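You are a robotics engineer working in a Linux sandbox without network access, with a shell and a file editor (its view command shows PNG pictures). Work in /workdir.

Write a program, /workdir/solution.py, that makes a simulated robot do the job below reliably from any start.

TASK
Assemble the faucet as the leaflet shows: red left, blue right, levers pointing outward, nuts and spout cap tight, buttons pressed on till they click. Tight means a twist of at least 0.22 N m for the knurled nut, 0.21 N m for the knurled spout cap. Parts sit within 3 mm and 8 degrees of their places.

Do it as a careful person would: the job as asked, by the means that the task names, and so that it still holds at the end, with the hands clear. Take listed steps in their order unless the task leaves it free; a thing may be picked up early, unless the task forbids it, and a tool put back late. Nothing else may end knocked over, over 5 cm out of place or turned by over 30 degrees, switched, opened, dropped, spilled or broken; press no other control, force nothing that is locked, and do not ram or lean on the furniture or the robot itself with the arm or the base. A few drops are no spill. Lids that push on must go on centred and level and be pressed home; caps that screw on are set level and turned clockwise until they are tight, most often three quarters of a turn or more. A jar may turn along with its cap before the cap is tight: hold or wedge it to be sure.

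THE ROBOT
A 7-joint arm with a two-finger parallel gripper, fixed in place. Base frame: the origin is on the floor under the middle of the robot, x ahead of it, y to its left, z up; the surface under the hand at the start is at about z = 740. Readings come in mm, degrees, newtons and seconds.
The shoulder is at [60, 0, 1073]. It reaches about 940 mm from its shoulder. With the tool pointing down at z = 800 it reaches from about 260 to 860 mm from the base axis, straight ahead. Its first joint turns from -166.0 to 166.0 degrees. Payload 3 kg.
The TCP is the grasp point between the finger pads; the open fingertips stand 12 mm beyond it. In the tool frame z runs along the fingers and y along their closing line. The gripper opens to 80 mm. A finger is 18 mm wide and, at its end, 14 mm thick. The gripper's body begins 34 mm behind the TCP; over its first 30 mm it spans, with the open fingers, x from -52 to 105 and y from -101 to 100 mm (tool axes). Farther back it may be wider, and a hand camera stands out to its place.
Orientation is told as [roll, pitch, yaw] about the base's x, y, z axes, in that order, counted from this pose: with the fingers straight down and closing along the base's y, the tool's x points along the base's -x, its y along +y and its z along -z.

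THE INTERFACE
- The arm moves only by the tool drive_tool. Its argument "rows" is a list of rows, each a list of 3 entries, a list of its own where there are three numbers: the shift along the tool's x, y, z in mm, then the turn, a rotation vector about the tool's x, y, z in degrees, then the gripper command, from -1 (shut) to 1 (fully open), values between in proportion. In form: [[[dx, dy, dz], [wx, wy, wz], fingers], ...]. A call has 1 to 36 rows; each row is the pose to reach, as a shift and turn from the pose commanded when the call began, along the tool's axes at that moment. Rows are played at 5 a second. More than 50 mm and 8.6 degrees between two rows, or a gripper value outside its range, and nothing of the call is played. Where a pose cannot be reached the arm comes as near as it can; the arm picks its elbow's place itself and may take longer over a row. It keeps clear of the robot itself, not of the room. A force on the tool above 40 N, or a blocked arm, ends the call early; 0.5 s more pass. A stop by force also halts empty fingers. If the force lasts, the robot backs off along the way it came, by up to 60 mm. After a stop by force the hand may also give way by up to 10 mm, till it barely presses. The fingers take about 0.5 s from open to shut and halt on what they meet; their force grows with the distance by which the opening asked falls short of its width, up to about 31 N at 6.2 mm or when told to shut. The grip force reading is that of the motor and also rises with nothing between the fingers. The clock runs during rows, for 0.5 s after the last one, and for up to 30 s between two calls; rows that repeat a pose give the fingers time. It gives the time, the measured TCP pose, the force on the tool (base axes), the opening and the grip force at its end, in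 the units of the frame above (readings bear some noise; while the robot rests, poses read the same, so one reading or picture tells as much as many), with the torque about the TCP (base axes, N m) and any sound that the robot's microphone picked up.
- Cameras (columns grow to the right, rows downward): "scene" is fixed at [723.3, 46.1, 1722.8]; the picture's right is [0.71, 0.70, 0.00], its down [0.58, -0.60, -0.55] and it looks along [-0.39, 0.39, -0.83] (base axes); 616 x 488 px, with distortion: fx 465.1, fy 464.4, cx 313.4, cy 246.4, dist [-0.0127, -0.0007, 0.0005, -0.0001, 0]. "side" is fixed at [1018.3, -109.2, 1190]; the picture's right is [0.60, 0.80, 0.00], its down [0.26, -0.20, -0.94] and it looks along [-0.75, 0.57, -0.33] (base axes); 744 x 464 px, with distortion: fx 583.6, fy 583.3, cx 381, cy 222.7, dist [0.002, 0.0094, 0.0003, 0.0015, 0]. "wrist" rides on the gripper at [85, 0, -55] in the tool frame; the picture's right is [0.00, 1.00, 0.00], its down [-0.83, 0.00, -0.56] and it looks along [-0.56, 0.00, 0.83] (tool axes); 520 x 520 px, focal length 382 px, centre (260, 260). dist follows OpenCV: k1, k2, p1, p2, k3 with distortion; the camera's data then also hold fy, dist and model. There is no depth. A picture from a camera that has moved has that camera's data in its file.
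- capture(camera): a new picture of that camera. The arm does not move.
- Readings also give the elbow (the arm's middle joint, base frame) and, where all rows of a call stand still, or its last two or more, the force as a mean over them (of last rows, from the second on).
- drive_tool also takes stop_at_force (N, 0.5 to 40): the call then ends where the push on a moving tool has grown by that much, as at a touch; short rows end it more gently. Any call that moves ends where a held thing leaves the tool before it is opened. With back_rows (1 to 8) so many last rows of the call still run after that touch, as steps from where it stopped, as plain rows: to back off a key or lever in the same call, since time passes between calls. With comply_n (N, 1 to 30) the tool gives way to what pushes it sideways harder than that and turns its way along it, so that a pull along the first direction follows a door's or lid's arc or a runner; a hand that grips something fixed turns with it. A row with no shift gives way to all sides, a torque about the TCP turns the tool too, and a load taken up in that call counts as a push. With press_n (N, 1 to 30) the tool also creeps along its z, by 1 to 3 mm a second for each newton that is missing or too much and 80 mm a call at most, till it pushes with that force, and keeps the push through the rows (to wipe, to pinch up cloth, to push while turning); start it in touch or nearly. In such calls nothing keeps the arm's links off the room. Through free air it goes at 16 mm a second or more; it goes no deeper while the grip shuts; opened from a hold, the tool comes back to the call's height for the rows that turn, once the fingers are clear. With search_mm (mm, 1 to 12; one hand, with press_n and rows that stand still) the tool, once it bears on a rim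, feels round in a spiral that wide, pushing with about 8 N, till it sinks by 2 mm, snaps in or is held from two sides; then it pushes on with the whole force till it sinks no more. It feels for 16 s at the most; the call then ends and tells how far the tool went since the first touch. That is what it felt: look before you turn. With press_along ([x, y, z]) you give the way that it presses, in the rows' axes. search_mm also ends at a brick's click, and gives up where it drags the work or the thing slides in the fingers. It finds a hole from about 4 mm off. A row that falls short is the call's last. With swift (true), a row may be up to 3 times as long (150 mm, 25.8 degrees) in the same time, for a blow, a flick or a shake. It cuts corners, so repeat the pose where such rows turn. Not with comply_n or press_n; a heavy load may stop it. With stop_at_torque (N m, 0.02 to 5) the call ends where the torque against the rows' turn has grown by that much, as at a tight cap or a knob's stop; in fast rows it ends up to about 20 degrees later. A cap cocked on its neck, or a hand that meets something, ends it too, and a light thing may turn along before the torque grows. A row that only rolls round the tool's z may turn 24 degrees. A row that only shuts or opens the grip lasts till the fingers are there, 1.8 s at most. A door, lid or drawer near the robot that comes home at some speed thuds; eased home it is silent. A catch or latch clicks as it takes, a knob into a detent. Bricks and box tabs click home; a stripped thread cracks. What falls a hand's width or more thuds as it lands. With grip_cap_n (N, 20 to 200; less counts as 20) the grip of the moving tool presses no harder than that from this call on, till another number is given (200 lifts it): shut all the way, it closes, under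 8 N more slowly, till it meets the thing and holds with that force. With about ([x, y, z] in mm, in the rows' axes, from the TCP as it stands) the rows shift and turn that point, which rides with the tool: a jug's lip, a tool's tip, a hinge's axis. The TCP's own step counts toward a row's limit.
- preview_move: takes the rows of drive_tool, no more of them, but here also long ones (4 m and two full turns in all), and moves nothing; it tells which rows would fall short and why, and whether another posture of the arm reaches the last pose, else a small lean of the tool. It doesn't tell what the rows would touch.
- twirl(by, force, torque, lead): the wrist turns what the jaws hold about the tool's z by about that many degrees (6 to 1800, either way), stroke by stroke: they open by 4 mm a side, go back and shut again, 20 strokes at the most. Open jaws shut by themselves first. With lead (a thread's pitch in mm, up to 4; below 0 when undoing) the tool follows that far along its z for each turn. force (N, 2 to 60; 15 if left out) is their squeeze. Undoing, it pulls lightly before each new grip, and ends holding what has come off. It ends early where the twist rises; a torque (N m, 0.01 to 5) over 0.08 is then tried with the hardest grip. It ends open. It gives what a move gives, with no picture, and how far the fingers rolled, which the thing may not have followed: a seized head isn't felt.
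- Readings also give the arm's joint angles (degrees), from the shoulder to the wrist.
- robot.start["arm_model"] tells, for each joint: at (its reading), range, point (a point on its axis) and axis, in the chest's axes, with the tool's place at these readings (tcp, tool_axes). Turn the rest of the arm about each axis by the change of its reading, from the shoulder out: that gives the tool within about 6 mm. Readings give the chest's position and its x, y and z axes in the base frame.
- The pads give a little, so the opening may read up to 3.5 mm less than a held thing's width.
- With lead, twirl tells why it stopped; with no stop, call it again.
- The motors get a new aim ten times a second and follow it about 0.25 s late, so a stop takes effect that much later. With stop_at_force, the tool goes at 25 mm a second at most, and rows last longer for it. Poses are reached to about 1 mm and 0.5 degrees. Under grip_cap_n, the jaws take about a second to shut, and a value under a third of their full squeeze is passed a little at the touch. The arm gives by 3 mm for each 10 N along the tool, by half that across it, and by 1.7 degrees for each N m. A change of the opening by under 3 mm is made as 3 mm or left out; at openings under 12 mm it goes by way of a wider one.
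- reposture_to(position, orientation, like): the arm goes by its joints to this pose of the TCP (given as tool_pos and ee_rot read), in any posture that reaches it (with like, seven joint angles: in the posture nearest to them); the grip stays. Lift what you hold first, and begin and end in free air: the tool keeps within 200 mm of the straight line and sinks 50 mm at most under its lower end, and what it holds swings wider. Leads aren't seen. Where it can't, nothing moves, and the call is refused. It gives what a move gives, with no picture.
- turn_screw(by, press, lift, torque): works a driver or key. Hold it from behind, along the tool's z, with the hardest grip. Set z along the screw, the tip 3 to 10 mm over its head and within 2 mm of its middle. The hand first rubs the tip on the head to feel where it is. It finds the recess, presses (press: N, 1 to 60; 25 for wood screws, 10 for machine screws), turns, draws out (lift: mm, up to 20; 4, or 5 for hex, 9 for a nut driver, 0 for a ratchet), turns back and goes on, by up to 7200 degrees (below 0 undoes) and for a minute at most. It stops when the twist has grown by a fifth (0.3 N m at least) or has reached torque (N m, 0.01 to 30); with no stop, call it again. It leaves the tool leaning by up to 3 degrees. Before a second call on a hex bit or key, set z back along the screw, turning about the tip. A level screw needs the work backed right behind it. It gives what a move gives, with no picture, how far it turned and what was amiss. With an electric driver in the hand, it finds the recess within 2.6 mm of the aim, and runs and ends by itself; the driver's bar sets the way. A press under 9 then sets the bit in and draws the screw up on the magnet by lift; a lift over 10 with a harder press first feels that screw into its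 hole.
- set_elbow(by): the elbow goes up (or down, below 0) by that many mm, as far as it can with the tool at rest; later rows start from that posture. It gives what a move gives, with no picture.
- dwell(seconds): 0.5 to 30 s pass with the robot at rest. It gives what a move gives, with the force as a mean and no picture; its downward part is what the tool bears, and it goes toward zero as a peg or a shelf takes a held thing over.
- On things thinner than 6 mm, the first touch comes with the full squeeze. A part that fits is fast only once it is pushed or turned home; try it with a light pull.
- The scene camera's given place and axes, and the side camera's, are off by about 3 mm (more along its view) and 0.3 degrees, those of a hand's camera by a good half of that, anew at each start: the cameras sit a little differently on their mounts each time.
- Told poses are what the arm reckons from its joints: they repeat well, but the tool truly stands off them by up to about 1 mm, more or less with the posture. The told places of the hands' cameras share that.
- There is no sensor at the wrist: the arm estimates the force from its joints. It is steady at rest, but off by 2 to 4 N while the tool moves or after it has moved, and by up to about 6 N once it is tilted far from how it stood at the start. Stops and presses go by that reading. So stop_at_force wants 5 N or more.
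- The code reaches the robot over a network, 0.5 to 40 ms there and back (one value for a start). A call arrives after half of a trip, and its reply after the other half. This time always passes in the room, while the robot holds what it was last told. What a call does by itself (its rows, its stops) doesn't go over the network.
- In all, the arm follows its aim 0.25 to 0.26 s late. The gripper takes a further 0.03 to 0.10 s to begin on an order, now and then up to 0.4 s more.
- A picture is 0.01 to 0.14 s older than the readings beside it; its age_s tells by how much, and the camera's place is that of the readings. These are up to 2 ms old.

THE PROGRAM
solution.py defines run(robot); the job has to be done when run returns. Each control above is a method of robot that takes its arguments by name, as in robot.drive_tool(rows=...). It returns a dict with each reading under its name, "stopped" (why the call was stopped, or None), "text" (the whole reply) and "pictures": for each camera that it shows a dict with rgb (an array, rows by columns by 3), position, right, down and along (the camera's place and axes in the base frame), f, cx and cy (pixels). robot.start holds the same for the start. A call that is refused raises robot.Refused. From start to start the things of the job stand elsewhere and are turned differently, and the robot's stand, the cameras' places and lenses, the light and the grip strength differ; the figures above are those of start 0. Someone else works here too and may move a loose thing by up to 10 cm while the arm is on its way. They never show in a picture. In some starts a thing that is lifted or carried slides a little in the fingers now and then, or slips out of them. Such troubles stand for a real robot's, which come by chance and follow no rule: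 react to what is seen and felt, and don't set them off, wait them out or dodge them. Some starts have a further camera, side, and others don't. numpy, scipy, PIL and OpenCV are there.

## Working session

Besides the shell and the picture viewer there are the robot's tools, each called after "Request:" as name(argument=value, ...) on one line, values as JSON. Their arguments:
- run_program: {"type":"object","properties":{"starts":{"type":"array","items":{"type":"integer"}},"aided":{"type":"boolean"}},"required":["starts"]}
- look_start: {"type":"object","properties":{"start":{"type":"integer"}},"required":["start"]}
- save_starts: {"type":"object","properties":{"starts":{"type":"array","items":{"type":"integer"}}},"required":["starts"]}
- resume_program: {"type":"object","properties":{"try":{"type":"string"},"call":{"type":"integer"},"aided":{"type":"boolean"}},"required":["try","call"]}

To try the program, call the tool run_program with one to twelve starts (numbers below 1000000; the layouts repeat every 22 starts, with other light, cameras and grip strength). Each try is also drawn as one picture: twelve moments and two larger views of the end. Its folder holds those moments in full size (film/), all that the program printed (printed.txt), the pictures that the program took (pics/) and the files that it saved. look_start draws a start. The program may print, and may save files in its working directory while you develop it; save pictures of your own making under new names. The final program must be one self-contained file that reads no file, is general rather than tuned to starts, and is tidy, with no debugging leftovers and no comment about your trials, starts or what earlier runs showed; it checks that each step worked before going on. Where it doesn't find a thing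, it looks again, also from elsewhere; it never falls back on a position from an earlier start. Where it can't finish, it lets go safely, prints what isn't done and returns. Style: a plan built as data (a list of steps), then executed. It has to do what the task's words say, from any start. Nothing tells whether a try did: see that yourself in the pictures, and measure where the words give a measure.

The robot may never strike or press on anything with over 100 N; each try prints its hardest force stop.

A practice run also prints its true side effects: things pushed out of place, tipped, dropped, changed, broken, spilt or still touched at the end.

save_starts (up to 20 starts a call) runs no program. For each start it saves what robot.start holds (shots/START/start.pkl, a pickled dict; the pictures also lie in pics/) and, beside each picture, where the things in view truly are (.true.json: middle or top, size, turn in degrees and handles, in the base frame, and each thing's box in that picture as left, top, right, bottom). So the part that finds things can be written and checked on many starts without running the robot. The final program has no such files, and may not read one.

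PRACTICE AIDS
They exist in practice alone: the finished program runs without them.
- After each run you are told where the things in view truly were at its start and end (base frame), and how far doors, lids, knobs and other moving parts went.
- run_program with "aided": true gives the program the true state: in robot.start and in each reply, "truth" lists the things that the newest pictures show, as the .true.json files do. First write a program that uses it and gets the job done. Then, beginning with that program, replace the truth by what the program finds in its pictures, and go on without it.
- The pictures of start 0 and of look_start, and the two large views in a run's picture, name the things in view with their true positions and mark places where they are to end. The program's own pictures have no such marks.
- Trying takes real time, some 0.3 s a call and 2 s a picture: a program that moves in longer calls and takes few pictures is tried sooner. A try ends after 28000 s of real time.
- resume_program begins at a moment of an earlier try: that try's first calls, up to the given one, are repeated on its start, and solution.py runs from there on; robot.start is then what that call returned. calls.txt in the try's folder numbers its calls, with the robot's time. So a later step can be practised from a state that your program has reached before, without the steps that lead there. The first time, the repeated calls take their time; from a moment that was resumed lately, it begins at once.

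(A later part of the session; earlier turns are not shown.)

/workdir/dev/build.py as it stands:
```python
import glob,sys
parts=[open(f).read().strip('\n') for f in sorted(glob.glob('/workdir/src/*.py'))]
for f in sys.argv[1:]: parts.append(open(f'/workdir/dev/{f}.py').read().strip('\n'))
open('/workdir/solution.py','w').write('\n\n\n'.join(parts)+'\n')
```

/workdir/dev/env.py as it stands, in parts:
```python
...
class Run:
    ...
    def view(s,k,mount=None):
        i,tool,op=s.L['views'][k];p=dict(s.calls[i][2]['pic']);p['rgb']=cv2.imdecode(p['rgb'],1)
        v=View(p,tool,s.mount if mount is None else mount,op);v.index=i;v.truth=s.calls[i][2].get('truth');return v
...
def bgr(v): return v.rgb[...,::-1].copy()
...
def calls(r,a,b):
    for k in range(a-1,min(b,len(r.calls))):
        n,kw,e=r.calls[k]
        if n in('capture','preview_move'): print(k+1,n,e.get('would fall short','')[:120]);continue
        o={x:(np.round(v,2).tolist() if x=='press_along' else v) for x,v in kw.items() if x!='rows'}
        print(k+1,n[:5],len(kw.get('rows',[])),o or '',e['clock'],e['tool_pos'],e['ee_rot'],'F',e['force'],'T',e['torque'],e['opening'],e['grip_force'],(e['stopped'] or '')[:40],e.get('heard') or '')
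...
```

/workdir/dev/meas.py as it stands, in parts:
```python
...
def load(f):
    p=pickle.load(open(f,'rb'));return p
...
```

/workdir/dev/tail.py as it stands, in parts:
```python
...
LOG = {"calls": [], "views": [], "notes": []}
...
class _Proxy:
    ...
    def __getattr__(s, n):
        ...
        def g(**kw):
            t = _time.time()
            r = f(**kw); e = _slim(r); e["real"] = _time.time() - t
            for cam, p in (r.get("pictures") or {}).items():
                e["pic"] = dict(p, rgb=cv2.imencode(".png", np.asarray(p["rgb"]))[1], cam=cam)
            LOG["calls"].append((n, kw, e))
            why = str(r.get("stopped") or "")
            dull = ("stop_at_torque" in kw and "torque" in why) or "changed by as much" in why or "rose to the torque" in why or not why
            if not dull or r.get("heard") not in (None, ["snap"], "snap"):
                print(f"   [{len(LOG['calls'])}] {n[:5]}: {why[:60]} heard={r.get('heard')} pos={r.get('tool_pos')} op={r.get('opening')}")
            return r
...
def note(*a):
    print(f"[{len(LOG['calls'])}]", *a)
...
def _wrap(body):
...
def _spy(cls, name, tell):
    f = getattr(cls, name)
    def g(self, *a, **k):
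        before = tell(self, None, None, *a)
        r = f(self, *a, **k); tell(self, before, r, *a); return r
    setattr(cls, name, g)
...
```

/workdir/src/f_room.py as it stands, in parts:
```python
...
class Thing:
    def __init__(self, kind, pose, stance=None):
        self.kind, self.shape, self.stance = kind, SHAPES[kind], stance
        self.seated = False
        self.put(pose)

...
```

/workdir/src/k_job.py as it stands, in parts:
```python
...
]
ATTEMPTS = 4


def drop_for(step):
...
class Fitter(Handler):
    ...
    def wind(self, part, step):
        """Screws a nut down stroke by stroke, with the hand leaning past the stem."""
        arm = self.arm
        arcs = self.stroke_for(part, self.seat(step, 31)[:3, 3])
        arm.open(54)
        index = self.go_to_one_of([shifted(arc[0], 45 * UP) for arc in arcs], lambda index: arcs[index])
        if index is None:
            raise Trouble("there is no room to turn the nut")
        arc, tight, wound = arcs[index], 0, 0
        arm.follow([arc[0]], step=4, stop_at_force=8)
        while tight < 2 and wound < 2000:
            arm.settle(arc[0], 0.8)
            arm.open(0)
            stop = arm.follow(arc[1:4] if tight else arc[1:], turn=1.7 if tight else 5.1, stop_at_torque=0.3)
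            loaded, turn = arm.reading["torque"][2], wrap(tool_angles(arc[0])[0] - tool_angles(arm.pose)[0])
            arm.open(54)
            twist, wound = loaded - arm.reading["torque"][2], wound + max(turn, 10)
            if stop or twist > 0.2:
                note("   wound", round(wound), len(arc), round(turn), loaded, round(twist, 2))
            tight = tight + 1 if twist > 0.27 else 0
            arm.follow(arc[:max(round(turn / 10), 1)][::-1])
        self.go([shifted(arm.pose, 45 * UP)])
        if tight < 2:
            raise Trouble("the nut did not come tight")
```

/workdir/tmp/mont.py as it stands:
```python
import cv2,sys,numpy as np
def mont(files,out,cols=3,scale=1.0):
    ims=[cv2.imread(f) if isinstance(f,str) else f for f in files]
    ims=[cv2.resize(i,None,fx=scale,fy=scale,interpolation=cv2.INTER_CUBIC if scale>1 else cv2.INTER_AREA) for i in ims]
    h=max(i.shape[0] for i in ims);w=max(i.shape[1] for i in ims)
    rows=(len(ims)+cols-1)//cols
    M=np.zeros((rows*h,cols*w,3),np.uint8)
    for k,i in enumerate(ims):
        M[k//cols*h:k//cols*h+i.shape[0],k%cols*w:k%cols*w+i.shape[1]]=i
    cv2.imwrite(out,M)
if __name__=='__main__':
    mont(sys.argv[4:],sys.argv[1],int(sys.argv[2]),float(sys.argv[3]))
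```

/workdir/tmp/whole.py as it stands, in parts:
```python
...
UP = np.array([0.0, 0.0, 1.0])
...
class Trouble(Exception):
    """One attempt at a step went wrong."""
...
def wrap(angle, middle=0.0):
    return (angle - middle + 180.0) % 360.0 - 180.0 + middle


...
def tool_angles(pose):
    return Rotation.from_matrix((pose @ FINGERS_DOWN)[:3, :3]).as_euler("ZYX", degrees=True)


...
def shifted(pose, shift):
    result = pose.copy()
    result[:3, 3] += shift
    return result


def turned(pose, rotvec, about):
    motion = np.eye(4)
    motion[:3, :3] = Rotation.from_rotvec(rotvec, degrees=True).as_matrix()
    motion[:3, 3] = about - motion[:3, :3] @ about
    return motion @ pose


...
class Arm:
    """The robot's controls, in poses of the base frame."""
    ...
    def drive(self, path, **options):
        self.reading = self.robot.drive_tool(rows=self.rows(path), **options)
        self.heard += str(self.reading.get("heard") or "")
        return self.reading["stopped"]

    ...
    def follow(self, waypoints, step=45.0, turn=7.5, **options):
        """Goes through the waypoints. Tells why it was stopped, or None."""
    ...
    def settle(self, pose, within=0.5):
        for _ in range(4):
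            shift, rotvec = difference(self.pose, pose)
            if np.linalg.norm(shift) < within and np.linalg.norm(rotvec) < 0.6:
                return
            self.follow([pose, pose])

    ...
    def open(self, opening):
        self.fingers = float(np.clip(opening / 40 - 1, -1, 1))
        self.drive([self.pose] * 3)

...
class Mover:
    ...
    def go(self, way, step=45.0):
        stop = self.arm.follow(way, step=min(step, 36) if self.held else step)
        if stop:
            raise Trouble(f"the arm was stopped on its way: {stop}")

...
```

```bash
cd /workdir/dev; cat > q.py <<'E'
from env import *
r=Run('014_start5')
calls(r,336,353)
print(r.calls[342][2]['text'])
for k in range(len(r.L['views'])):
    v=r.view(k)
    for o in v.truth or []:
        if 'nut' in o['name'] and o['centre'][2]>800: print(v.index,o)
E
OMP_NUM_THREADS=1 python3 q.py | cut -c1-330 | head -60
```

```text
336 drive 3  527.4 [342.3, 485.8, 843.2] [0.1, 44.9, 99.9] F [-0.9, 2.3, 0.6] T [-0.26, -0.12, -0.36] 54.0 0.0  
337 drive 16  531.4 [342.1, 485.4, 843.2] [0.3, 45.3, -179.7] F [-1.7, 0.8, 1.5] T [-0.24, -0.06, -0.51] 54.0 0.1  
338 drive 3  532.9 [342.0, 485.8, 843.2] [0.2, 45.3, -179.9] F [-1.5, 0.8, 2.6] T [-0.24, -0.01, -0.51] 39.8 35.0  
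339 drive 16 {'stop_at_torque': 0.3} 535.8 [342.2, 485.5, 843.1] [0.0, 44.9, 135.6] F [-1.0, 2.6, 0.3] T [-0.1, -0.03, -0.72] 39.5 35.4 stopped in row 10: the torque grew by th 
340 drive 3  537.4 [342.1, 485.4, 843.1] [0.0, 44.9, 136.3] F [-1.8, 2.1, 0.2] T [-0.14, 0.09, -0.52] 53.5 0.0  
341 drive 8  539.8 [341.6, 485.8, 843.3] [0.0, 45.1, 180.0] F [-1.3, 0.6, 1.6] T [-0.17, 0.0, -0.31] 53.5 0.1  
342 drive 3  541.4 [341.3, 485.8, 843.3] [0.0, 45.0, 179.8] F [-0.3, 1.0, 1.5] T [0.02, -0.07, -0.18] 40.5 34.6  
343 drive 16 {'stop_at_torque': 0.3} 543.4 [342.1, 485.7, 843.5] [-0.2, 45.0, 157.2] F [-3.3, 3.3, 0.8] T [0.16, -0.37, -0.28] 39.5 35.1 stopped in row 7: the torque grew by the 
344 drive 3  545.0 [343.4, 485.1, 843.4] [-0.2, 45.0, 157.2] F [-2.4, 1.2, 1.8] T [-0.2, -0.12, -0.34] 54.5 0.1  
345 drive 4  546.6 [341.7, 485.5, 843.1] [0.4, 44.9, -179.5] F [-0.7, 0.8, 1.6] T [-0.35, 0.21, -0.4] 54.5 0.1  
346 drive 3  548.3 [341.7, 485.5, 843.2] [0.3, 45.0, -179.5] F [-0.2, 0.3, 2.3] T [-0.62, 0.32, -0.43] 40.0 35.3  
347 drive 17 {'stop_at_torque': 0.3} 549.4 [341.7, 485.5, 843.1] [0.1, 45.0, -179.7] F [-0.7, 1.4, 2.0] T [-0.5, 0.22, -0.62] 40.0 34.8 stopped in row 2: the torque grew by the 
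348 drive 3  551.0 [341.7, 485.5, 843.1] [0.0, 45.0, -179.6] F [-0.8, 1.2, 1.3] T [-0.28, 0.14, -0.48] 54.0 0.0  
349 drive 1  552.0 [341.8, 485.6, 843.1] [0.0, 45.1, 179.9] F [-0.9, 0.1, 1.1] T [-0.24, 0.08, -0.29] 54.0 0.0  
350 drive 3  553.7 [342.0, 485.5, 843.1] [0.0, 45.1, -180.0] F [-1.1, -0.6, 1.3] T [0.15, -0.05, -0.02] 40.0 34.7  
351 drive 16 {'stop_at_torque': 0.3} 554.8 [342.2, 485.5, 843.1] [-0.1, 45.1, 180.0] F [-1.3, 0.9, 1.9] T [0.18, -0.09, -0.13] 40.0 35.3 stopped in row 2: the torque grew by the 
352 drive 3  556.5 [342.3, 485.7, 843.0] [-0.1, 45.1, -180.0] F [-1.3, 0.8, 1.7] T [-0.08, 0.04, -0.28] 54.0 0.0  
353 drive 1  557.5 [342.3, 485.6, 843.0] [-0.1, 45.1, -180.0] F [-1.3, 1.1, 1.8] T [-0.11, 0.04, -0.31] 54.0 0.1  
clock: 543.4
tool_pos: [342.1, 485.7, 843.5]
ee_rot: [-0.2, 45.0, 157.2]
force: [-3.3, 3.3, 0.8]
torque: [0.16, -0.37, -0.28]
opening: 39.5
grip_force: 35.1
joint angles: [38.2, 33.5, 35.2, 117.8, -73.8, 68.8, -36.0]
elbow: [211.9, 180.1, 1299.1]
joints allow a turn about the tool's z of: [150.0, -170.0]
chest position: [-0.1, -0.1, 1073.0]
chest axes: [[1.0, 0.0, 0.0], [0.0, 1.0, 0.0], [0.0, 0.0, 1.0]]
stopped in row 7: the torque grew by the amount asked; the commanded pose is now the measured one
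266 {'name': 'knurled nut', 'centre': [341.0, 485.0, 918.0], 'size': [41.0, 41.0, 20.0], 'yaw': -70.0, 'tilt': 0, 'foot_top_z': [908.0, 929.0]}
488 {'name': 'knurled nut', 'centre': [342.0, 486.0, 838.0], 'size': [41.0, 41.0, 20.0], 'yaw': -102.0, 'tilt': 0, 'foot_top_z': [828.0, 848.0]}
492 {'name': 'knurled nut', 'centre': [342.0, 486.0, 838.0], 'size': [41.0, 41.0, 20.0], 'yaw': -102.0, 'tilt': 0, 'foot_top_z': [828.0, 848.0]}
497 {'name': 'knurled nut', 'centre': [342.0, 486.0, 838.0], 'size': [41.0, 41.0, 20.0], 'yaw': -102.0, 'tilt': 0, 'foot_top_z': [828.0, 848.0]}
510 {'name': 'knurled nut', 'centre': [342.0, 486.0, 838.0], 'size': [41.0, 41.0, 20.0], 'yaw': -102.0, 'tilt': 0, 'foot_top_z': [828.0, 848.0]}
510 {'name': 'knurled nut', 'centre': [485.0, 341.0, 918.0], 'size': [41.0, 41.0, 20.0], 'yaw': 158.0, 'tilt': 0, 'foot_top_z': [908.0, 928.0]}
```

```bash
cd /workdir; cat > dev/x_nut.py <<'E'
def body(robot):
    print([k for k in robot.start if k != 'pictures'])
    old = _pickle.load(open('/workdir/runs/014_start5/log.pkl', 'rb'))
    robot.start.setdefault('arm_model', old['start']['arm_model']); del old
    arm = Arm(robot); arm.fingers = -1.0
    def nut():
        t = robot.capture(camera='scene').get('truth') or []
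        return [(o['yaw'], o['centre'][2]) for o in t if 'nut' in o['name'] and o['centre'][2] > 800]
    def tell(s): print(s, 'yaw', arm.reading['ee_rot'][2], 'Tz', arm.reading['torque'][2], 'grip', arm.reading['grip_force'], 'nut', nut(), str(arm.reading['stopped'])[:18])
    def turn(a, step, **o):
        p = arm.pose
        return arm.follow([turned(p, -a * UP, p[:3, 3])], turn=step, **o)
    home = arm.pose
    def again(**o):
        arm.open(54); arm.follow([home]); arm.settle(home, 0.8); arm.fingers = -1.0; arm.drive([arm.pose] * 6, **o)
    tell('start')
    turn(30, 5); tell('30')
    for k in range(5):
        turn(5, 2.5); tell('5')
    again(grip_cap_n=20); tell('cap20')
    turn(20, 2, stop_at_torque=0.3); tell('stop.3')
    again(); turn(20, 2, stop_at_torque=0.5); tell('stop.5')
    again(); turn(20, 2); tell('slip20')
    again(grip_cap_n=200); tell('full')
    turn(20, 2, stop_at_torque=0.5); tell('stop.5')
    again(); turn(20, 2, stop_at_torque=0.7); tell('stop.7')
    again(); turn(20, 2); tell('slip full')
    arm.open(54); tell('open')
run = _wrap(body)
E
python3 dev/build.py tail x_nut
```

```text
(no output)
```

Request:
resume_program(try="014_start5", call=338, aided=true)

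```text
start 5: the program ran to its end; ended at 586 s after 53 calls; force stops 0; side effects: none; picture: runs/015_start5/film.png
truly, at the start (base frame, mm): base ring middle [188.0, 479.0, 744.0], turned -112.0 degrees; base ring middle [251.0, 331.0, 744.0], turned 90.0 degrees; base ring middle [-79.0, 586.0, 744.0], turned -142.0 degrees; red cartridge middle [428.0, 527.0, 780.0], turned 165.0 degrees; bell cover middle [350.0, 828.0, 763.0], turned 8.0 degrees; lever handle middle [128.0, 567.0, 749.0], turned 42.0 degrees; blue cartridge middle [343.0, 293.0, 780.0], turned -47.0 degrees; bell cover middle [16.0, 624.0, 763.0], turned 21.0 degrees; lever handle middle [149.0, 730.0, 749.0], turned -125.0 degrees; spout middle [622.0, 156.0, 777.0], turned -53.0 degrees; lift rod middle [554.0, 228.0, 790.0], turned -53.0 degrees; knurled nut middle [280.0, 614.0, 750.0], turned -15.0 degrees; red button middle [357.0, 228.0, 746.0], turned -30.0 degrees; knurled nut middle [190.0, 628.0, 750.0], turned -127.0 degrees; blue button middle [433.0, 132.0, 746.0], turned 6.0 degrees; knurled spout cap middle [523.0, 58.0, 750.0], turned -174.0 degrees
truly, at the end (base frame, mm): base ring middle [342.0, 485.0, 816.0], turned 113.0 degrees; base ring middle [414.0, 414.0, 816.0], turned -10.0 degrees; base ring middle [486.0, 342.0, 816.0], turned 163.0 degrees; red cartridge middle [341.0, 485.0, 854.0], turned 135.0 degrees; bell cover middle [350.0, 828.0, 763.0], turned 8.0 degrees; lever handle middle [128.0, 567.0, 749.0], turned 42.0 degrees; blue cartridge middle [485.0, 341.0, 854.0], turned -45.0 degrees; bell cover middle [16.0, 624.0, 763.0], turned 21.0 degrees; lever handle middle [149.0, 730.0, 749.0], turned -125.0 degrees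; spout middle [622.0, 156.0, 777.0], turned -53.0 degrees; lift rod middle [554.0, 228.0, 790.0], turned -53.0 degrees; knurled nut middle [342.0, 486.0, 838.0], turned -96.0 degrees; red button middle [357.0, 228.0, 746.0], turned -30.0 degrees; knurled nut middle [190.0, 628.0, 750.0], turned -127.0 degrees; blue button middle [433.0, 132.0, 746.0], turned 6.0 degrees; knurled spout cap middle [523.0, 58.0, 750.0], turned -174.0 degrees
['stopped', 'text', 'clock', 'tool_pos', 'ee_rot', 'force', 'mean force', 'torque', 'opening', 'grip_force', 'joint angles', 'elbow', "joints allow a turn about the tool's z of", 'chest position', 'chest axes', 'truth', 'arm_model']
start yaw -179.9 Tz -0.51 grip 35.6 nut [(-41.0, 838.0)] None
30 yaw 150.0 Tz -0.5 grip 35.1 nut [(-71.0, 838.0)] None
5 yaw 145.3 Tz -0.53 grip 35.1 nut [(-76.0, 838.0)] None
5 yaw 140.4 Tz -0.26 grip 35.5 nut [(-81.0, 838.0)] None
5 yaw 135.8 Tz -0.06 grip 34.6 nut [(-85.0, 838.0)] None
5 yaw 131.3 Tz 0.23 grip 35.1 nut [(-90.0, 838.0)] None
5 yaw 126.4 Tz 0.46 grip 35.1 nut [(-94.0, 838.0)] None
cap20 yaw 179.9 Tz -0.03 grip 17.6 nut [(-94.0, 838.0)] None
stop.3 yaw 179.3 Tz -0.58 grip 17.1 nut [(-94.0, 838.0)] stopped in row 2: 
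stop.5 yaw 175.8 Tz -0.66 grip 17.6 nut [(-94.0, 838.0)] stopped in row 3: 
slip20 yaw 160.2 Tz -0.35 grip 17.0 nut [(-94.0, 838.0)] None
full yaw 179.9 Tz -0.53 grip 34.8 nut [(-94.0, 838.0)] None
stop.5 yaw 179.5 Tz -0.41 grip 34.7 nut [(-95.0, 838.0)] stopped in row 2: 
stop.7 yaw 160.6 Tz -0.05 grip 32.2 nut [(-96.0, 838.0)] None
slip full yaw 160.5 Tz -0.33 grip 34.7 nut [(-96.0, 838.0)] None
open yaw 160.5 Tz -0.47 grip 0.2 nut [(-96.0, 838.0)] None
real 46 cpu 1 calls 53 pics 0
```

```bash
cd /workdir; python3 - <<'E'
import re
s=open('src/k_job.py').read()
a=s.index("        arc, tight, wound = arcs[index], 0, 0")
s=s[:a]+'''        arc, stops = arcs[index], 0
        arm.follow([arc[0]], step=4, stop_at_force=8)
        for _ in range(NUT_TRAVEL // (10 * len(arc) - 10) + 10):
            arm.settle(arc[0], 0.8)
            arm.open(0)
            nearly = part.wound + 10 * len(arc) > NUT_TRAVEL - 60
            stop = arm.follow(arc[1:4] if stops else arc[1:], turn=1.7 if stops else 3.4 if nearly else 5.1,
                              stop_at_torque=0.3)
            stops = stops + 1 if "torque" in (stop or "") else 0
            if stops == 1:
                arm.follow([turned(arm.pose, -5 * UP, arc[0][:3, 3])], turn=2.5)
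            turn = wrap(tool_angles(arc[0])[0] - tool_angles(arm.pose)[0])
            part.wound += turn
            arm.open(54)
            tight = stops >= (2 if part.wound > NUT_TRAVEL - 60 else 4)
            if tight:
                break
            arm.follow(arc[:max(round(turn / 10), 1)][::-1])
        self.go([shifted(arm.pose, 45 * UP)])
        if not tight:
            raise Trouble("the nut did not come tight")
'''
s=s.replace("ATTEMPTS = 4\n","ATTEMPTS = 4\nNUT_TRAVEL = 1100\n")
open('src/k_job.py','w').write(s)
s=open('src/f_room.py').read()
s=s.replace("        self.seated = False\n","        self.seated, self.wound = False, 0.0\n")
open('src/f_room.py','w').write(s)
s=open('dev/tail.py').read()
s=s.replace("            t = _time.time()\n            r = f(**kw)","            t = _time.time()\n            if len(LOG['calls']) > 1700: raise RuntimeError('too many calls')\n            r = f(**kw)")
s+='''
def _wind(self, before, r, part, step):
    if before is None: return 1
    note("  wound", round(part.wound))
_spy(Fitter, "wind", _wind)
'''
open('dev/tail.py','w').write(s)
E
python3 dev/build.py tail x_job
```

```text
(no output)
```

Request:
run_program(starts=[0,12,14], aided=true)

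```text
start 0: the program ran to its end; ended at 899 s after 597 calls; force stops 0; side effects: none; picture: runs/016_start0/film.png
truly, at the start (base frame, mm): base ring middle [44.0, 546.0, 744.0], turned -155.0 degrees; base ring middle [-256.0, 505.0, 744.0], turned -137.0 degrees; base ring middle [-53.0, 342.0, 744.0], turned 155.0 degrees; red cartridge middle [282.0, 609.0, 780.0], turned 83.0 degrees; bell cover middle [205.0, 631.0, 763.0], turned 21.0 degrees; lever handle middle [-48.0, 782.0, 749.0], turned 156.0 degrees; blue cartridge middle [419.0, 392.0, 780.0], turned 164.0 degrees; bell cover middle [-61.0, 577.0, 763.0], turned -72.0 degrees; lever handle middle [-209.0, 621.0, 749.0], turned -16.0 degrees; spout middle [678.0, 468.0, 765.0], turned 168.0 degrees; lift rod middle [514.0, 519.0, 790.0], turned 19.0 degrees; knurled nut middle [82.0, 418.0, 750.0], turned -52.0 degrees; red button middle [342.0, 320.0, 746.0], turned -151.0 degrees; knurled nut middle [-23.0, 431.0, 750.0], turned -47.0 degrees; blue button middle [523.0, 401.0, 746.0], turned 30.0 degrees; knurled spout cap middle [579.0, 408.0, 750.0], turned 14.0 degrees
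truly, at the end (base frame, mm): base ring middle [148.0, 535.0, 816.0], turned 54.0 degrees; base ring middle [351.0, 535.0, 816.0], turned 143.0 degrees; base ring middle [250.0, 535.0, 816.0], turned 175.0 degrees; red cartridge middle [148.0, 535.0, 854.0], turned -1.0 degrees; bell cover middle [148.0, 535.0, 844.0], turned 62.0 degrees; lever handle middle [-42.0, 772.0, 749.0], turned 168.0 degrees; blue cartridge middle [352.0, 535.0, 854.0], turned -179.0 degrees; bell cover middle [352.0, 536.0, 844.0], turned -39.0 degrees; lever handle middle [-209.0, 621.0, 749.0], turned -16.0 degrees; spout middle [678.0, 468.0, 765.0], turned 168.0 degrees; lift rod middle [514.0, 519.0, 790.0], turned 19.0 degrees; knurled nut middle [148.0, 535.0, 838.0], turned -164.0 degrees; red button middle [342.0, 320.0, 746.0], turned -151.0 degrees; knurled nut middle [352.0, 535.0, 838.0], turned -158.0 degrees; blue button middle [523.0, 401.0, 746.0], turned 30.0 degrees; knurled spout cap middle [579.0, 408.0, 750.0], turned 14.0 degrees
[354]   wound 1107
[456]   wound 1104
   [535] drive: stopped in row 4: the held thing left the tool; the commande heard=None pos=[-27.9, 772.5, 780.0] op=0.0
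left lever: the arm was stopped on its way: stopped in row 4: the held thing left the tool; the commanded pose is now the measured one
[541]   saw lever 0.37 [ 5.7  0.7 -0. ]
[556]   saw lever 0.01 [0. 0. 0.]
left lever: the lever is gone from under the hand
[578]   saw lever 0.0 [0. 0. 0.]
left lever: the lever is gone from under the hand
[596]   saw lever 0.0 [0. 0. 0.]
left lever: the lever is gone from under the hand
[597] left lever GAVE UP 4 attempts failed
real 694 cpu 81 calls 597 pics 65

start 12: the program ran to its end; ended at 1100 s after 737 calls; force stops 0; side effects: none; picture: runs/016_start12/film.png
truly, at the start (base frame, mm): base ring middle [289.0, 405.0, 744.0], turned 161.0 degrees; base ring middle [68.0, 567.0, 744.0], turned -71.0 degrees; base ring middle [399.0, 781.0, 744.0], turned -119.0 degrees; red cartridge middle [642.0, 473.0, 780.0], turned 3.0 degrees; bell cover middle [255.0, 779.0, 763.0], turned 146.0 degrees; lever handle middle [380.0, 354.0, 749.0], turned 26.0 degrees; blue cartridge middle [550.0, 163.0, 750.0], turned 126.0 degrees; bell cover middle [196.0, 472.0, 763.0], turned -75.0 degrees; lever handle middle [325.0, 501.0, 749.0], turned 147.0 degrees; spout middle [720.0, 158.0, 777.0], turned -44.0 degrees; lift rod middle [642.0, 219.0, 790.0], turned -44.0 degrees; knurled nut middle [233.0, 569.0, 750.0], turned 102.0 degrees; red button middle [474.0, 209.0, 746.0], turned -133.0 degrees; knurled nut middle [188.0, 726.0, 750.0], turned -54.0 degrees; blue button middle [505.0, 237.0, 746.0], turned -155.0 degrees; knurled spout cap middle [556.0, 84.0, 750.0], turned -91.0 degrees
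truly, at the end (base frame, mm): base ring middle [413.0, 556.0, 816.0], turned 26.0 degrees; base ring middle [557.0, 412.0, 816.0], turned 144.0 degrees; base ring middle [484.0, 485.0, 816.0], turned 156.0 degrees; red cartridge middle [412.0, 557.0, 854.0], turned 135.0 degrees; bell cover middle [557.0, 412.0, 844.0], turned 40.0 degrees; lever handle middle [573.0, 397.0, 877.0], turned -44.0 degrees; blue cartridge middle [557.0, 412.0, 854.0], turned 135.0 degrees; bell cover middle [411.0, 556.0, 844.0], turned 82.0 degrees; lever handle middle [396.0, 572.0, 877.0], turned 135.0 degrees; spout middle [719.0, 159.0, 777.0], turned -46.0 degrees; lift rod middle [641.0, 220.0, 790.0], turned -44.0 degrees; knurled nut middle [412.0, 556.0, 838.0], turned 78.0 degrees; red button middle [412.0, 557.0, 893.0], turned -148.0 degrees; knurled nut middle [556.0, 412.0, 838.0], turned 145.0 degrees; blue button middle [557.0, 412.0, 893.0], turned 110.0 degrees; knurled spout cap middle [556.0, 84.0, 750.0], turned -91.0 degrees
[236]   in hand blue cartridge 0.07 [ 0.4 -0.2  0.4] [0.  0.8 0. ]
[362]   wound 1108
[467]   wound 1104
   [593] drive: stopped in row 8: it sank and bears again, or is held from t heard=None pos=[556.5, 412.8, 883.4] op=26.0
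red button: the arm was stopped on its way: it fell short of its aim
blue button: the arm was stopped on its way: it fell short of its aim
spout: the fingers stand at 20 mm, so they do not hold the spout
spout: the fingers met something on their way to the spout
spout: the fingers stand at 20 mm, so they do not hold the spout
spout: the fingers stand at 20 mm, so they do not hold the spout
[737] spout GAVE UP 4 attempts failed
real 770 cpu 79 calls 737 pics 81

start 14: the program ran to its end; ended at 993 s after 558 calls; force stops 0; side effects: none; picture: runs/016_start14/film.png
truly, at the start (base frame, mm): base ring middle [212.0, 509.0, 744.0], turned -46.0 degrees; base ring middle [303.0, 647.0, 744.0], turned -102.0 degrees; base ring middle [102.0, 724.0, 744.0], turned -20.0 degrees; red cartridge middle [626.0, 104.0, 780.0], turned -43.0 degrees; bell cover middle [393.0, 388.0, 763.0], turned 166.0 degrees; lever handle middle [543.0, 486.0, 749.0], turned 59.0 degrees; blue cartridge middle [543.0, 52.0, 780.0], turned 2.0 degrees; bell cover middle [70.0, 531.0, 763.0], turned 140.0 degrees; lever handle middle [150.0, 806.0, 749.0], turned 55.0 degrees; spout middle [746.0, 241.0, 767.0], turned -6.0 degrees; lift rod middle [654.0, 192.0, 790.0], turned -23.0 degrees; knurled nut middle [288.0, 440.0, 750.0], turned -35.0 degrees; red button middle [415.0, 317.0, 746.0], turned -128.0 degrees; knurled nut middle [205.0, 682.0, 750.0], turned 104.0 degrees; blue button middle [454.0, 221.0, 746.0], turned 17.0 degrees; knurled spout cap middle [543.0, 177.0, 750.0], turned -71.0 degrees
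truly, at the end (base frame, mm): base ring middle [484.0, 414.0, 816.0], turned -167.0 degrees; base ring middle [412.0, 486.0, 816.0], turned -67.0 degrees; base ring middle [556.0, 342.0, 816.0], turned 145.0 degrees; red cartridge middle [412.0, 486.0, 854.0], turned -45.0 degrees; bell cover middle [412.0, 486.0, 844.0], turned -90.0 degrees; lever handle middle [543.0, 486.0, 749.0], turned 59.0 degrees; blue cartridge middle [556.0, 341.0, 854.0], turned -45.0 degrees; bell cover middle [557.0, 341.0, 844.0], turned -35.0 degrees; lever handle middle [150.0, 806.0, 749.0], turned 55.0 degrees; spout middle [746.0, 241.0, 767.0], turned -6.0 degrees; lift rod middle [654.0, 192.0, 790.0], turned -23.0 degrees; knurled nut middle [412.0, 486.0, 838.0], turned -156.0 degrees; red button middle [415.0, 317.0, 746.0], turned -128.0 degrees; knurled nut middle [556.0, 342.0, 838.0], turned -40.0 degrees; blue button middle [454.0, 221.0, 746.0], turned 17.0 degrees; knurled spout cap middle [543.0, 177.0, 750.0], turned -71.0 degrees
[350]   wound 1108
[473]   wound 1108
[498]   in hand bell 0.36 [-0.4 -0.2  0.2] [ 0.   0.9 -0. ]
[530]   in hand bell 0.75 [-1.7 -0.   1.5] [-0.3  2.4 -0.1]
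left lever: there is no way to take the lever
left lever: there is no way to take the lever
left lever: there is no way to take the lever
left lever: there is no way to take the lever
[558] left lever GAVE UP 4 attempts failed
real 782 cpu 192 calls 558 pics 61
```

```bash
cd /workdir/dev; cat > q.py <<'E'
from env import *
r=Run('016_start0')
calls(r,519,557)
vs=[r.view(k) for k,v in enumerate(r.L['views']) if v[0]>=518][:9]
ims=[]
for v in vs:
    im=bgr(v);cv2.putText(im,str(v.index+1),(10,30),0,1,(0,255,0),2);ims.append(cv2.resize(im,(380,380)))
cv2.imwrite('../tmp/a.png',np.vstack([np.hstack(ims[:4]),np.hstack(ims[4:8])]))
E
OMP_NUM_THREADS=1 python3 q.py | cut -c1-200
```

```text
519 capture 
520 preview_move 
521 drive 22  831.4 [-62.2, 767.1, 878.4] [-0.1, 22.2, -135.0] F [0.1, -0.3, 0.5] T [-0.06, -0.11, -0.2] 56.4 0.1  
522 drive 3  832.5 [-62.6, 767.3, 831.2] [0.2, 22.2, -135.0] F [-0.5, 0.7, 0.6] T [-0.05, -0.07, -0.21] 56.4 0.0  
523 dwell 0 {'seconds': 0.5} 833.5 [-63.1, 767.4, 831.2] [0.2, 22.2, -135.0] F [0.2, 0.6, -0.1] T [-0.02, -0.04, -0.18] 56.4 0.0  
524 capture 
525 preview_move row 30, 31, 32, 33, 34, 35, 36 (row 30: joint 7 at its end (1 is at the shoulder); short by 2.0 mm and 63.0 degrees; ano
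526 preview_move row 30, 31, 32, 33, 34, 35, 36 (row 30: joint 7 at its end (1 is at the shoulder); short by 4.0 mm and 60.0 degrees; ano
527 preview_move 
528 drive 22  840.4 [-27.0, 773.0, 798.1] [0.0, -0.2, 155.4] F [0.7, 0.1, 0.6] T [-0.05, 0.0, -0.01] 56.4 0.1  
529 drive 3  841.9 [-27.1, 772.7, 797.7] [0.0, -0.2, 155.4] F [0.6, 0.3, 0.5] T [-0.06, 0.0, -0.01] 50.4 0.0  
530 dwell 0 {'seconds': 0.5} 842.9 [-27.1, 772.7, 797.7] [0.0, -0.2, 155.4] F [0.7, 0.4, 0.5] T [-0.07, 0.0, 0.0] 50.4 0.0  
531 capture 
532 drive 2  844.1 [-28.0, 773.3, 776.3] [0.0, -0.2, 156.4] F [-0.2, 0.9, -0.1] T [-0.07, -0.09, -0.07] 39.4 0.1  
533 drive 7 {'stop_at_force': 8} 846.0 [-27.6, 772.7, 755.6] [0.2, 0.3, 156.4] F [0.0, 1.1, 0.0] T [-0.2, 0.0, -0.05] 39.4 0.0  
534 drive 3  847.3 [-27.6, 772.7, 755.5] [0.2, 0.3, 156.4] F [0.2, 1.1, 0.1] T [-0.21, 0.0, -0.04] 26.1 30.4  
535 drive 4  848.9 [-27.9, 772.5, 780.0] [0.2, 0.3, 156.4] F [0.7, 0.5, -0.9] T [0.02, 0.0, -0.03] 0.0 22.2 stopped in row 4: the held thing left th 
536 drive 3  850.2 [-27.9, 772.5, 780.0] [0.2, 0.3, 156.4] F [0.3, 0.5, -0.7] T [0.02, -0.04, -0.02] 39.0 0.1  
537 drive 2  851.1 [-27.5, 772.8, 820.7] [0.2, 0.3, 156.3] F [0.0, 0.1, -0.9] T [-0.01, -0.05, -0.21] 39.0 0.1  
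538 preview_move 
539 drive 21  855.9 [-63.1, 766.3, 854.7] [-0.1, 22.4, -134.8] F [-1.0, 0.9, 1.1] T [-0.26, -0.25, -0.32] 39.0 0.0  
540 dwell 0 {'seconds': 0.5} 856.9 [-63.0, 766.3, 854.7] [-0.1, 22.4, -134.9] F [-0.9, 0.8, 1.1] T [-0.27, -0.25, -0.31] 39.0 0.1  
541 capture 
542 preview_move row 31, 32, 33, 34, 35, 36 (row 31: joint 7 at its end (1 is at the shoulder); short by 2.0 mm and 66.0 degrees; another
543 preview_move row 31, 32, 33, 34, 35, 36 (row 31: joint 7 at its end (1 is at the shoulder); short by 3.0 mm and 63.0 degrees; another
544 preview_move row 30, 31, 32, 33, 34, 35, 36 (row 30: joint 7 at its end (1 is at the shoulder); short by 1.0 mm and 65.0 degrees; ano
545 preview_move row 30, 31, 32, 33, 34, 35, 36 (row 30: joint 7 at its end (1 is at the shoulder); short by 3.0 mm and 62.0 degrees; ano
546 preview_move row 28, 29, 30, 31, 32, 33, 34, 35, 36 (row 28: joint 7 at its end (1 is at the shoulder); short by 2.0 mm and 64.0 degr
547 preview_move row 28, 29, 30, 31, 32, 33, 34, 35, 36 (row 28: joint 7 at its end (1 is at the shoulder); short by 5.0 mm and 60.0 degr
548 preview_move row 33, 34, 35, 36 (row 33: joint 7 at its end (1 is at the shoulder); short by 2.0 mm and 68.0 degrees; another posture
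549 preview_move row 33, 34, 35, 36 (row 33: joint 7 at its end (1 is at the shoulder); short by 4.0 mm and 68.0 degrees; another posture
550 preview_move row 31, 32, 33, 34, 35, 36 (row 31: joint 7 at its end (1 is at the shoulder); short by 2.0 mm and 68.0 degrees; another
551 preview_move row 31, 32, 33, 34, 35, 36 (row 31: joint 7 at its end (1 is at the shoulder); short by 4.0 mm and 66.0 degrees; another
552 preview_move 
553 drive 22  864.4 [-22.8, 773.3, 822.0] [0.5, 0.5, 157.2] F [0.5, 1.3, -0.6] T [-0.1, 0.05, -0.13] 39.0 0.1  
554 drive 3  865.7 [-22.7, 773.2, 821.9] [0.5, 0.5, 157.2] F [0.4, 1.5, -0.5] T [-0.12, 0.04, -0.12] 49.9 0.0  
555 dwell 0 {'seconds': 0.5} 866.7 [-22.7, 773.2, 821.9] [0.5, 0.5, 157.2] F [0.5, 1.3, -0.4] T [-0.09, 0.06, -0.13] 49.9 0.1  
556 capture 
557 drive 2  867.8 [-22.9, 772.9, 861.3] [0.5, 0.5, 157.2] F [0.4, 1.7, -0.3] T [-0.07, 0.15, -0.24] 49.9 0.0  
```

View /workdir/tmp/a.png

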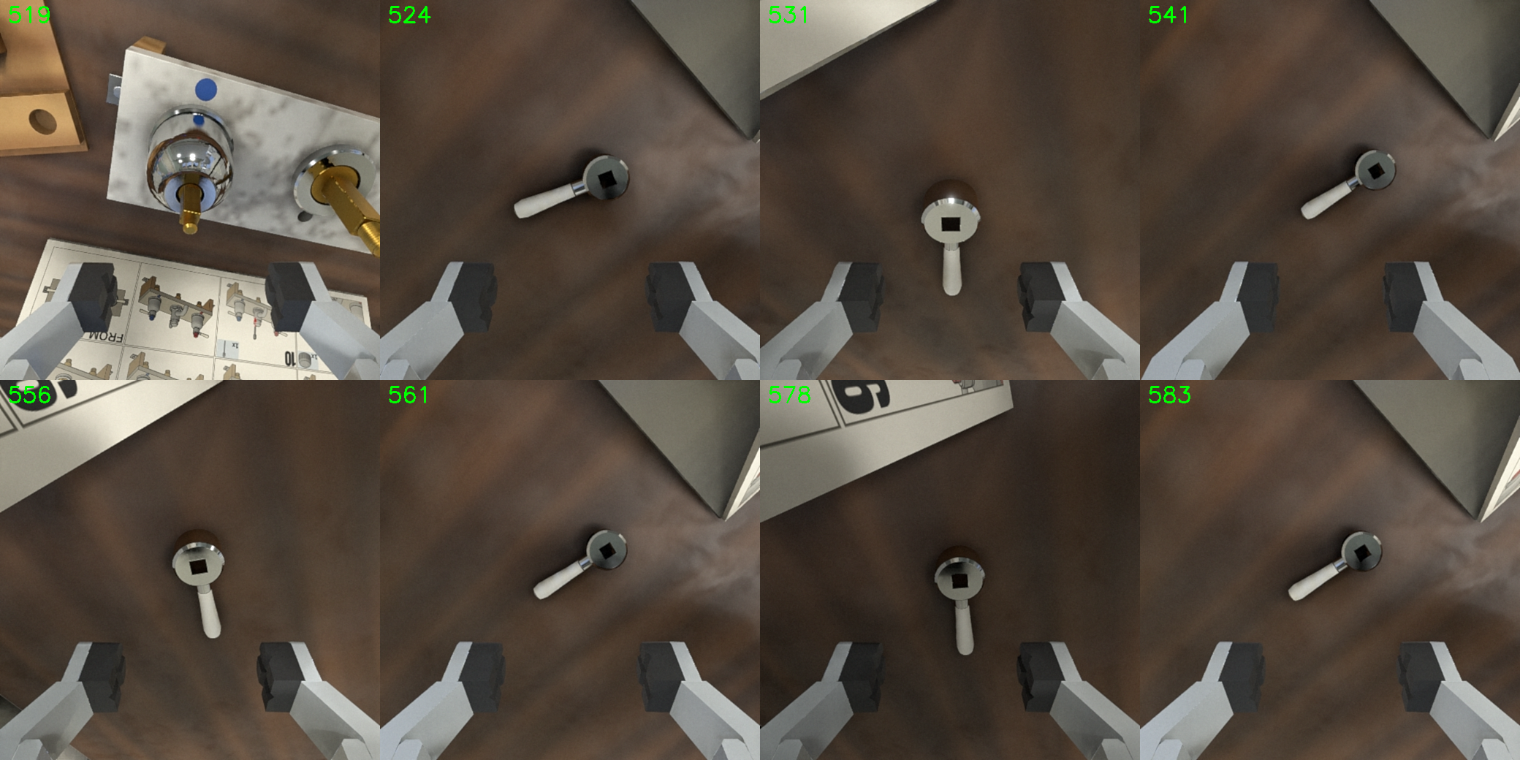

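```bash
cd /workdir/dev; cat > q.py <<'E'
from env import *
r=Run('016_start12')
st=sorted(r.L['states'].items());print([(k,v[0]) for k,v in st])
calls(r,586,596);print('...')
k0=[k for k,v in st if v[0]=='red button'][0];k1=[k for k,v in st if v[0]=='blue button'][0]
calls(r,k0+6,k1)
E
OMP_NUM_THREADS=1 python3 q.py | cut -c1-220
```

```text
[(85, 'left base ring'), (113, 'middle base ring'), (157, 'right base ring'), (187, 'red cartridge'), (217, 'blue cartridge'), (247, 'left nut'), (366, 'right nut'), (471, 'left bell cover'), (501, 'right bell cover'), (
586 dwell 0 {'seconds': 0.5} 913.7 [557.6, 412.4, 922.9] [0.3, 15.2, -44.5] F [2.3, 0.0, 0.1] T [0.1, 0.24, 0.04] 26.0 41.1  
587 capture 
588 drive 2  914.7 [555.5, 413.6, 915.2] [-0.4, 13.8, -45.1] F [1.5, 1.5, 0.0] T [-0.14, 0.07, 0.15] 26.0 41.0  
589 drive 2  915.7 [555.4, 413.8, 914.0] [0.1, 14.4, -45.5] F [1.4, -0.6, 0.7] T [0.05, 0.01, -0.03] 26.0 40.9  
590 drive 2  916.6 [555.7, 412.3, 914.0] [0.1, 14.4, -45.0] F [0.6, -0.8, -0.2] T [0.08, 0.07, 0.08] 26.0 40.6  
591 drive 2  917.5 [555.8, 413.6, 914.3] [-0.4, 13.9, -45.1] F [2.3, 1.0, 0.8] T [-0.09, 0.25, 0.25] 26.0 40.9  
592 drive 11 {'stop_at_force': 7} 919.8 [556.3, 413.4, 899.9] [-0.4, 13.8, -45.1] F [2.6, -1.1, 1.5] T [0.02, 0.15, 0.02] 26.0 41.0 stopped in row 8: the force on the tool  
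593 drive 8 {'press_n': 8, 'press_along': [-0.24, 0.01, 0.97], 'search_mm': 4} 923.6 [556.5, 412.8, 883.4] [0.1, 14.5, -44.4] F [1.7, 0.2, 1.8] T [0.01, -0.02, 0.1] 26.0 41.0 stopped in row 8: it sank and bears agai 
594 drive 3  925.0 [556.5, 412.8, 883.4] [0.1, 14.5, -44.4] F [1.5, 0.3, 1.4] T [0.02, -0.02, 0.09] 35.0 0.1  
595 drive 2  926.0 [556.4, 412.8, 923.0] [0.0, 14.4, -44.5] F [2.6, 0.4, 1.9] T [-0.07, 0.19, 0.16] 35.0 0.0  
596 preview_move 
...
605 drive 15  937.5 [473.9, 210.1, 797.1] [0.0, 19.9, 0.0] F [0.5, 0.0, 0.3] T [0.11, -0.15, 0.21] 35.0 0.1  
606 drive 3  938.8 [474.3, 209.6, 797.2] [0.0, 19.9, 0.0] F [1.1, -0.4, 0.5] T [0.06, 0.04, 0.22] 49.9 0.1  
607 dwell 0 {'seconds': 0.5} 939.8 [474.3, 209.6, 797.2] [0.0, 19.9, 0.0] F [1.3, -0.3, 0.5] T [0.07, 0.06, 0.23] 49.9 0.0  
608 capture 
609 drive 2  940.9 [474.0, 209.0, 773.1] [0.0, 20.0, 0.0] F [1.2, 0.8, 0.9] T [0.07, -0.01, 0.12] 31.1 0.0  
610 drive 6 {'stop_at_force': 8} 942.6 [474.2, 209.7, 755.5] [0.0, 19.9, 0.0] F [1.0, 0.9, 2.3] T [-0.01, 0.03, 0.18] 31.1 0.0  
611 drive 3  944.0 [474.1, 209.7, 755.5] [0.0, 19.9, 0.0] F [1.0, 0.9, 2.3] T [0.0, 0.03, 0.19] 17.9 41.0  
612 drive 4  945.3 [474.1, 209.0, 780.9] [0.0, 19.9, 0.0] F [1.9, 0.3, -0.6] T [-0.04, 0.11, 0.04] 17.9 40.8  
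613 drive 1  946.2 [473.9, 209.2, 806.1] [0.0, 20.0, 0.0] F [2.3, 0.4, 0.7] T [0.2, 0.09, 0.09] 17.9 40.8  
614 preview_move 
615 drive 17  950.2 [413.2, 556.5, 923.2] [0.1, 20.2, -14.8] F [1.8, 0.6, 1.9] T [0.08, 0.03, 0.03] 17.9 41.2  
616 dwell 0 {'seconds': 0.5} 951.2 [413.1, 556.4, 922.9] [0.1, 20.2, -14.8] F [1.8, 0.5, 1.8] T [0.09, 0.04, 0.03] 17.9 40.9  
617 capture 
618 drive 2  952.2 [412.2, 556.8, 915.8] [0.0, 18.8, -14.8] F [0.6, -1.4, -0.2] T [0.21, 0.16, -0.02] 17.9 41.0  
619 drive 2  953.2 [412.3, 555.8, 915.5] [0.1, 19.2, -15.2] F [1.2, -0.8, 0.4] T [0.34, 0.02, -0.05] 17.9 41.1  
620 drive 2  954.1 [412.3, 555.9, 915.6] [0.1, 19.2, -15.2] F [1.2, -0.7, 0.5] T [0.32, 0.02, -0.04] 17.9 41.1  
621 drive 4 {'stop_at_force': 7} 955.5 [412.5, 556.9, 904.7] [-0.6, 18.8, -14.9] F [0.1, -0.3, 1.0] T [0.01, -0.06, 0.16] 17.9 40.6  
622 drive 3  956.6 [412.5, 556.9, 904.7] [-0.5, 18.8, -14.9] F [0.6, -0.2, 0.8] T [0.01, -0.05, 0.16] 26.9 0.1  
623 drive 2  957.5 [412.3, 556.8, 944.5] [-0.6, 18.8, -14.9] F [1.4, -0.8, 0.3] T [0.23, 0.1, 0.09] 26.9 0.1  
624 drive 3  959.1 [412.4, 556.8, 944.7] [-0.5, 18.8, -14.9] F [1.7, -0.8, 0.1] T [0.25, 0.15, 0.11] 0.0 31.5  
625 preview_move 
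626 drive 22  964.1 [412.2, 556.7, 937.3] [-0.1, -0.1, 105.3] F [2.6, -0.3, 0.7] T [0.15, 0.14, 0.04] 0.0 31.9  
627 drive 2  965.0 [412.3, 556.5, 937.2] [0.0, -0.1, 105.2] F [3.1, -0.3, 1.2] T [0.12, 0.2, 0.09] 0.0 32.1  
628 drive 2  966.0 [411.4, 556.0, 916.6] [0.0, -0.1, 104.7] F [-0.3, -0.2, 0.8] T [-0.05, -0.15, 0.26] 0.0 31.4  
629 drive 2  966.9 [413.1, 556.3, 916.5] [0.0, -0.1, 104.7] F [-0.6, 0.6, 0.6] T [0.06, -0.04, 0.17] 0.0 31.6  
630 drive 2  967.8 [412.1, 556.5, 917.4] [0.4, 0.2, 105.2] F [1.2, 1.3, 1.8] T [-0.09, 0.12, 0.19] 0.0 31.2  
631 drive 2  968.8 [413.1, 556.6, 917.3] [0.0, -0.1, 105.2] F [1.3, 0.5, 1.2] T [0.07, 0.0, 0.16] 0.0 31.8  
632 drive 4 {'stop_at_force': 6} 970.1 [412.0, 556.1, 912.3] [-0.3, 0.1, 104.8] F [1.6, 0.6, 5.0] T [-0.1, 0.12, 0.18] 0.0 31.9  
633 drive 8 {'press_n': 12, 'press_along': [-0.0, 0.01, 1.0]} 972.2 [411.9, 555.9, 911.6] [-0.3, 0.1, 104.8] F [-0.5, -2.5, 11.8] T [-0.09, 0.04, 0.18] 0.0 31.4  snap
634 drive 1  973.0 [411.7, 555.7, 925.6] [-0.2, 0.1, 104.8] F [1.0, -0.4, 1.1] T [0.12, 0.11, 0.02] 0.0 31.9  
635 drive 2  973.9 [412.3, 556.0, 966.8] [-0.3, 0.1, 104.8] F [1.6, 0.6, 0.5] T [0.1, 0.13, 0.14] 0.0 32.0  
636 preview_move 
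637 drive 7  975.9 [412.2, 561.4, 956.0] [-0.2, 0.1, 90.2] F [3.5, -0.3, 1.7] T [0.17, 0.36, 0.15] 0.0 31.4  
638 dwell 0 {'seconds': 0.5} 976.9 [412.4, 561.2, 955.5] [-0.1, 0.1, 90.2] F [3.4, -0.5, 1.8] T [0.15, 0.31, 0.11] 0.0 31.8  
639 capture 
```

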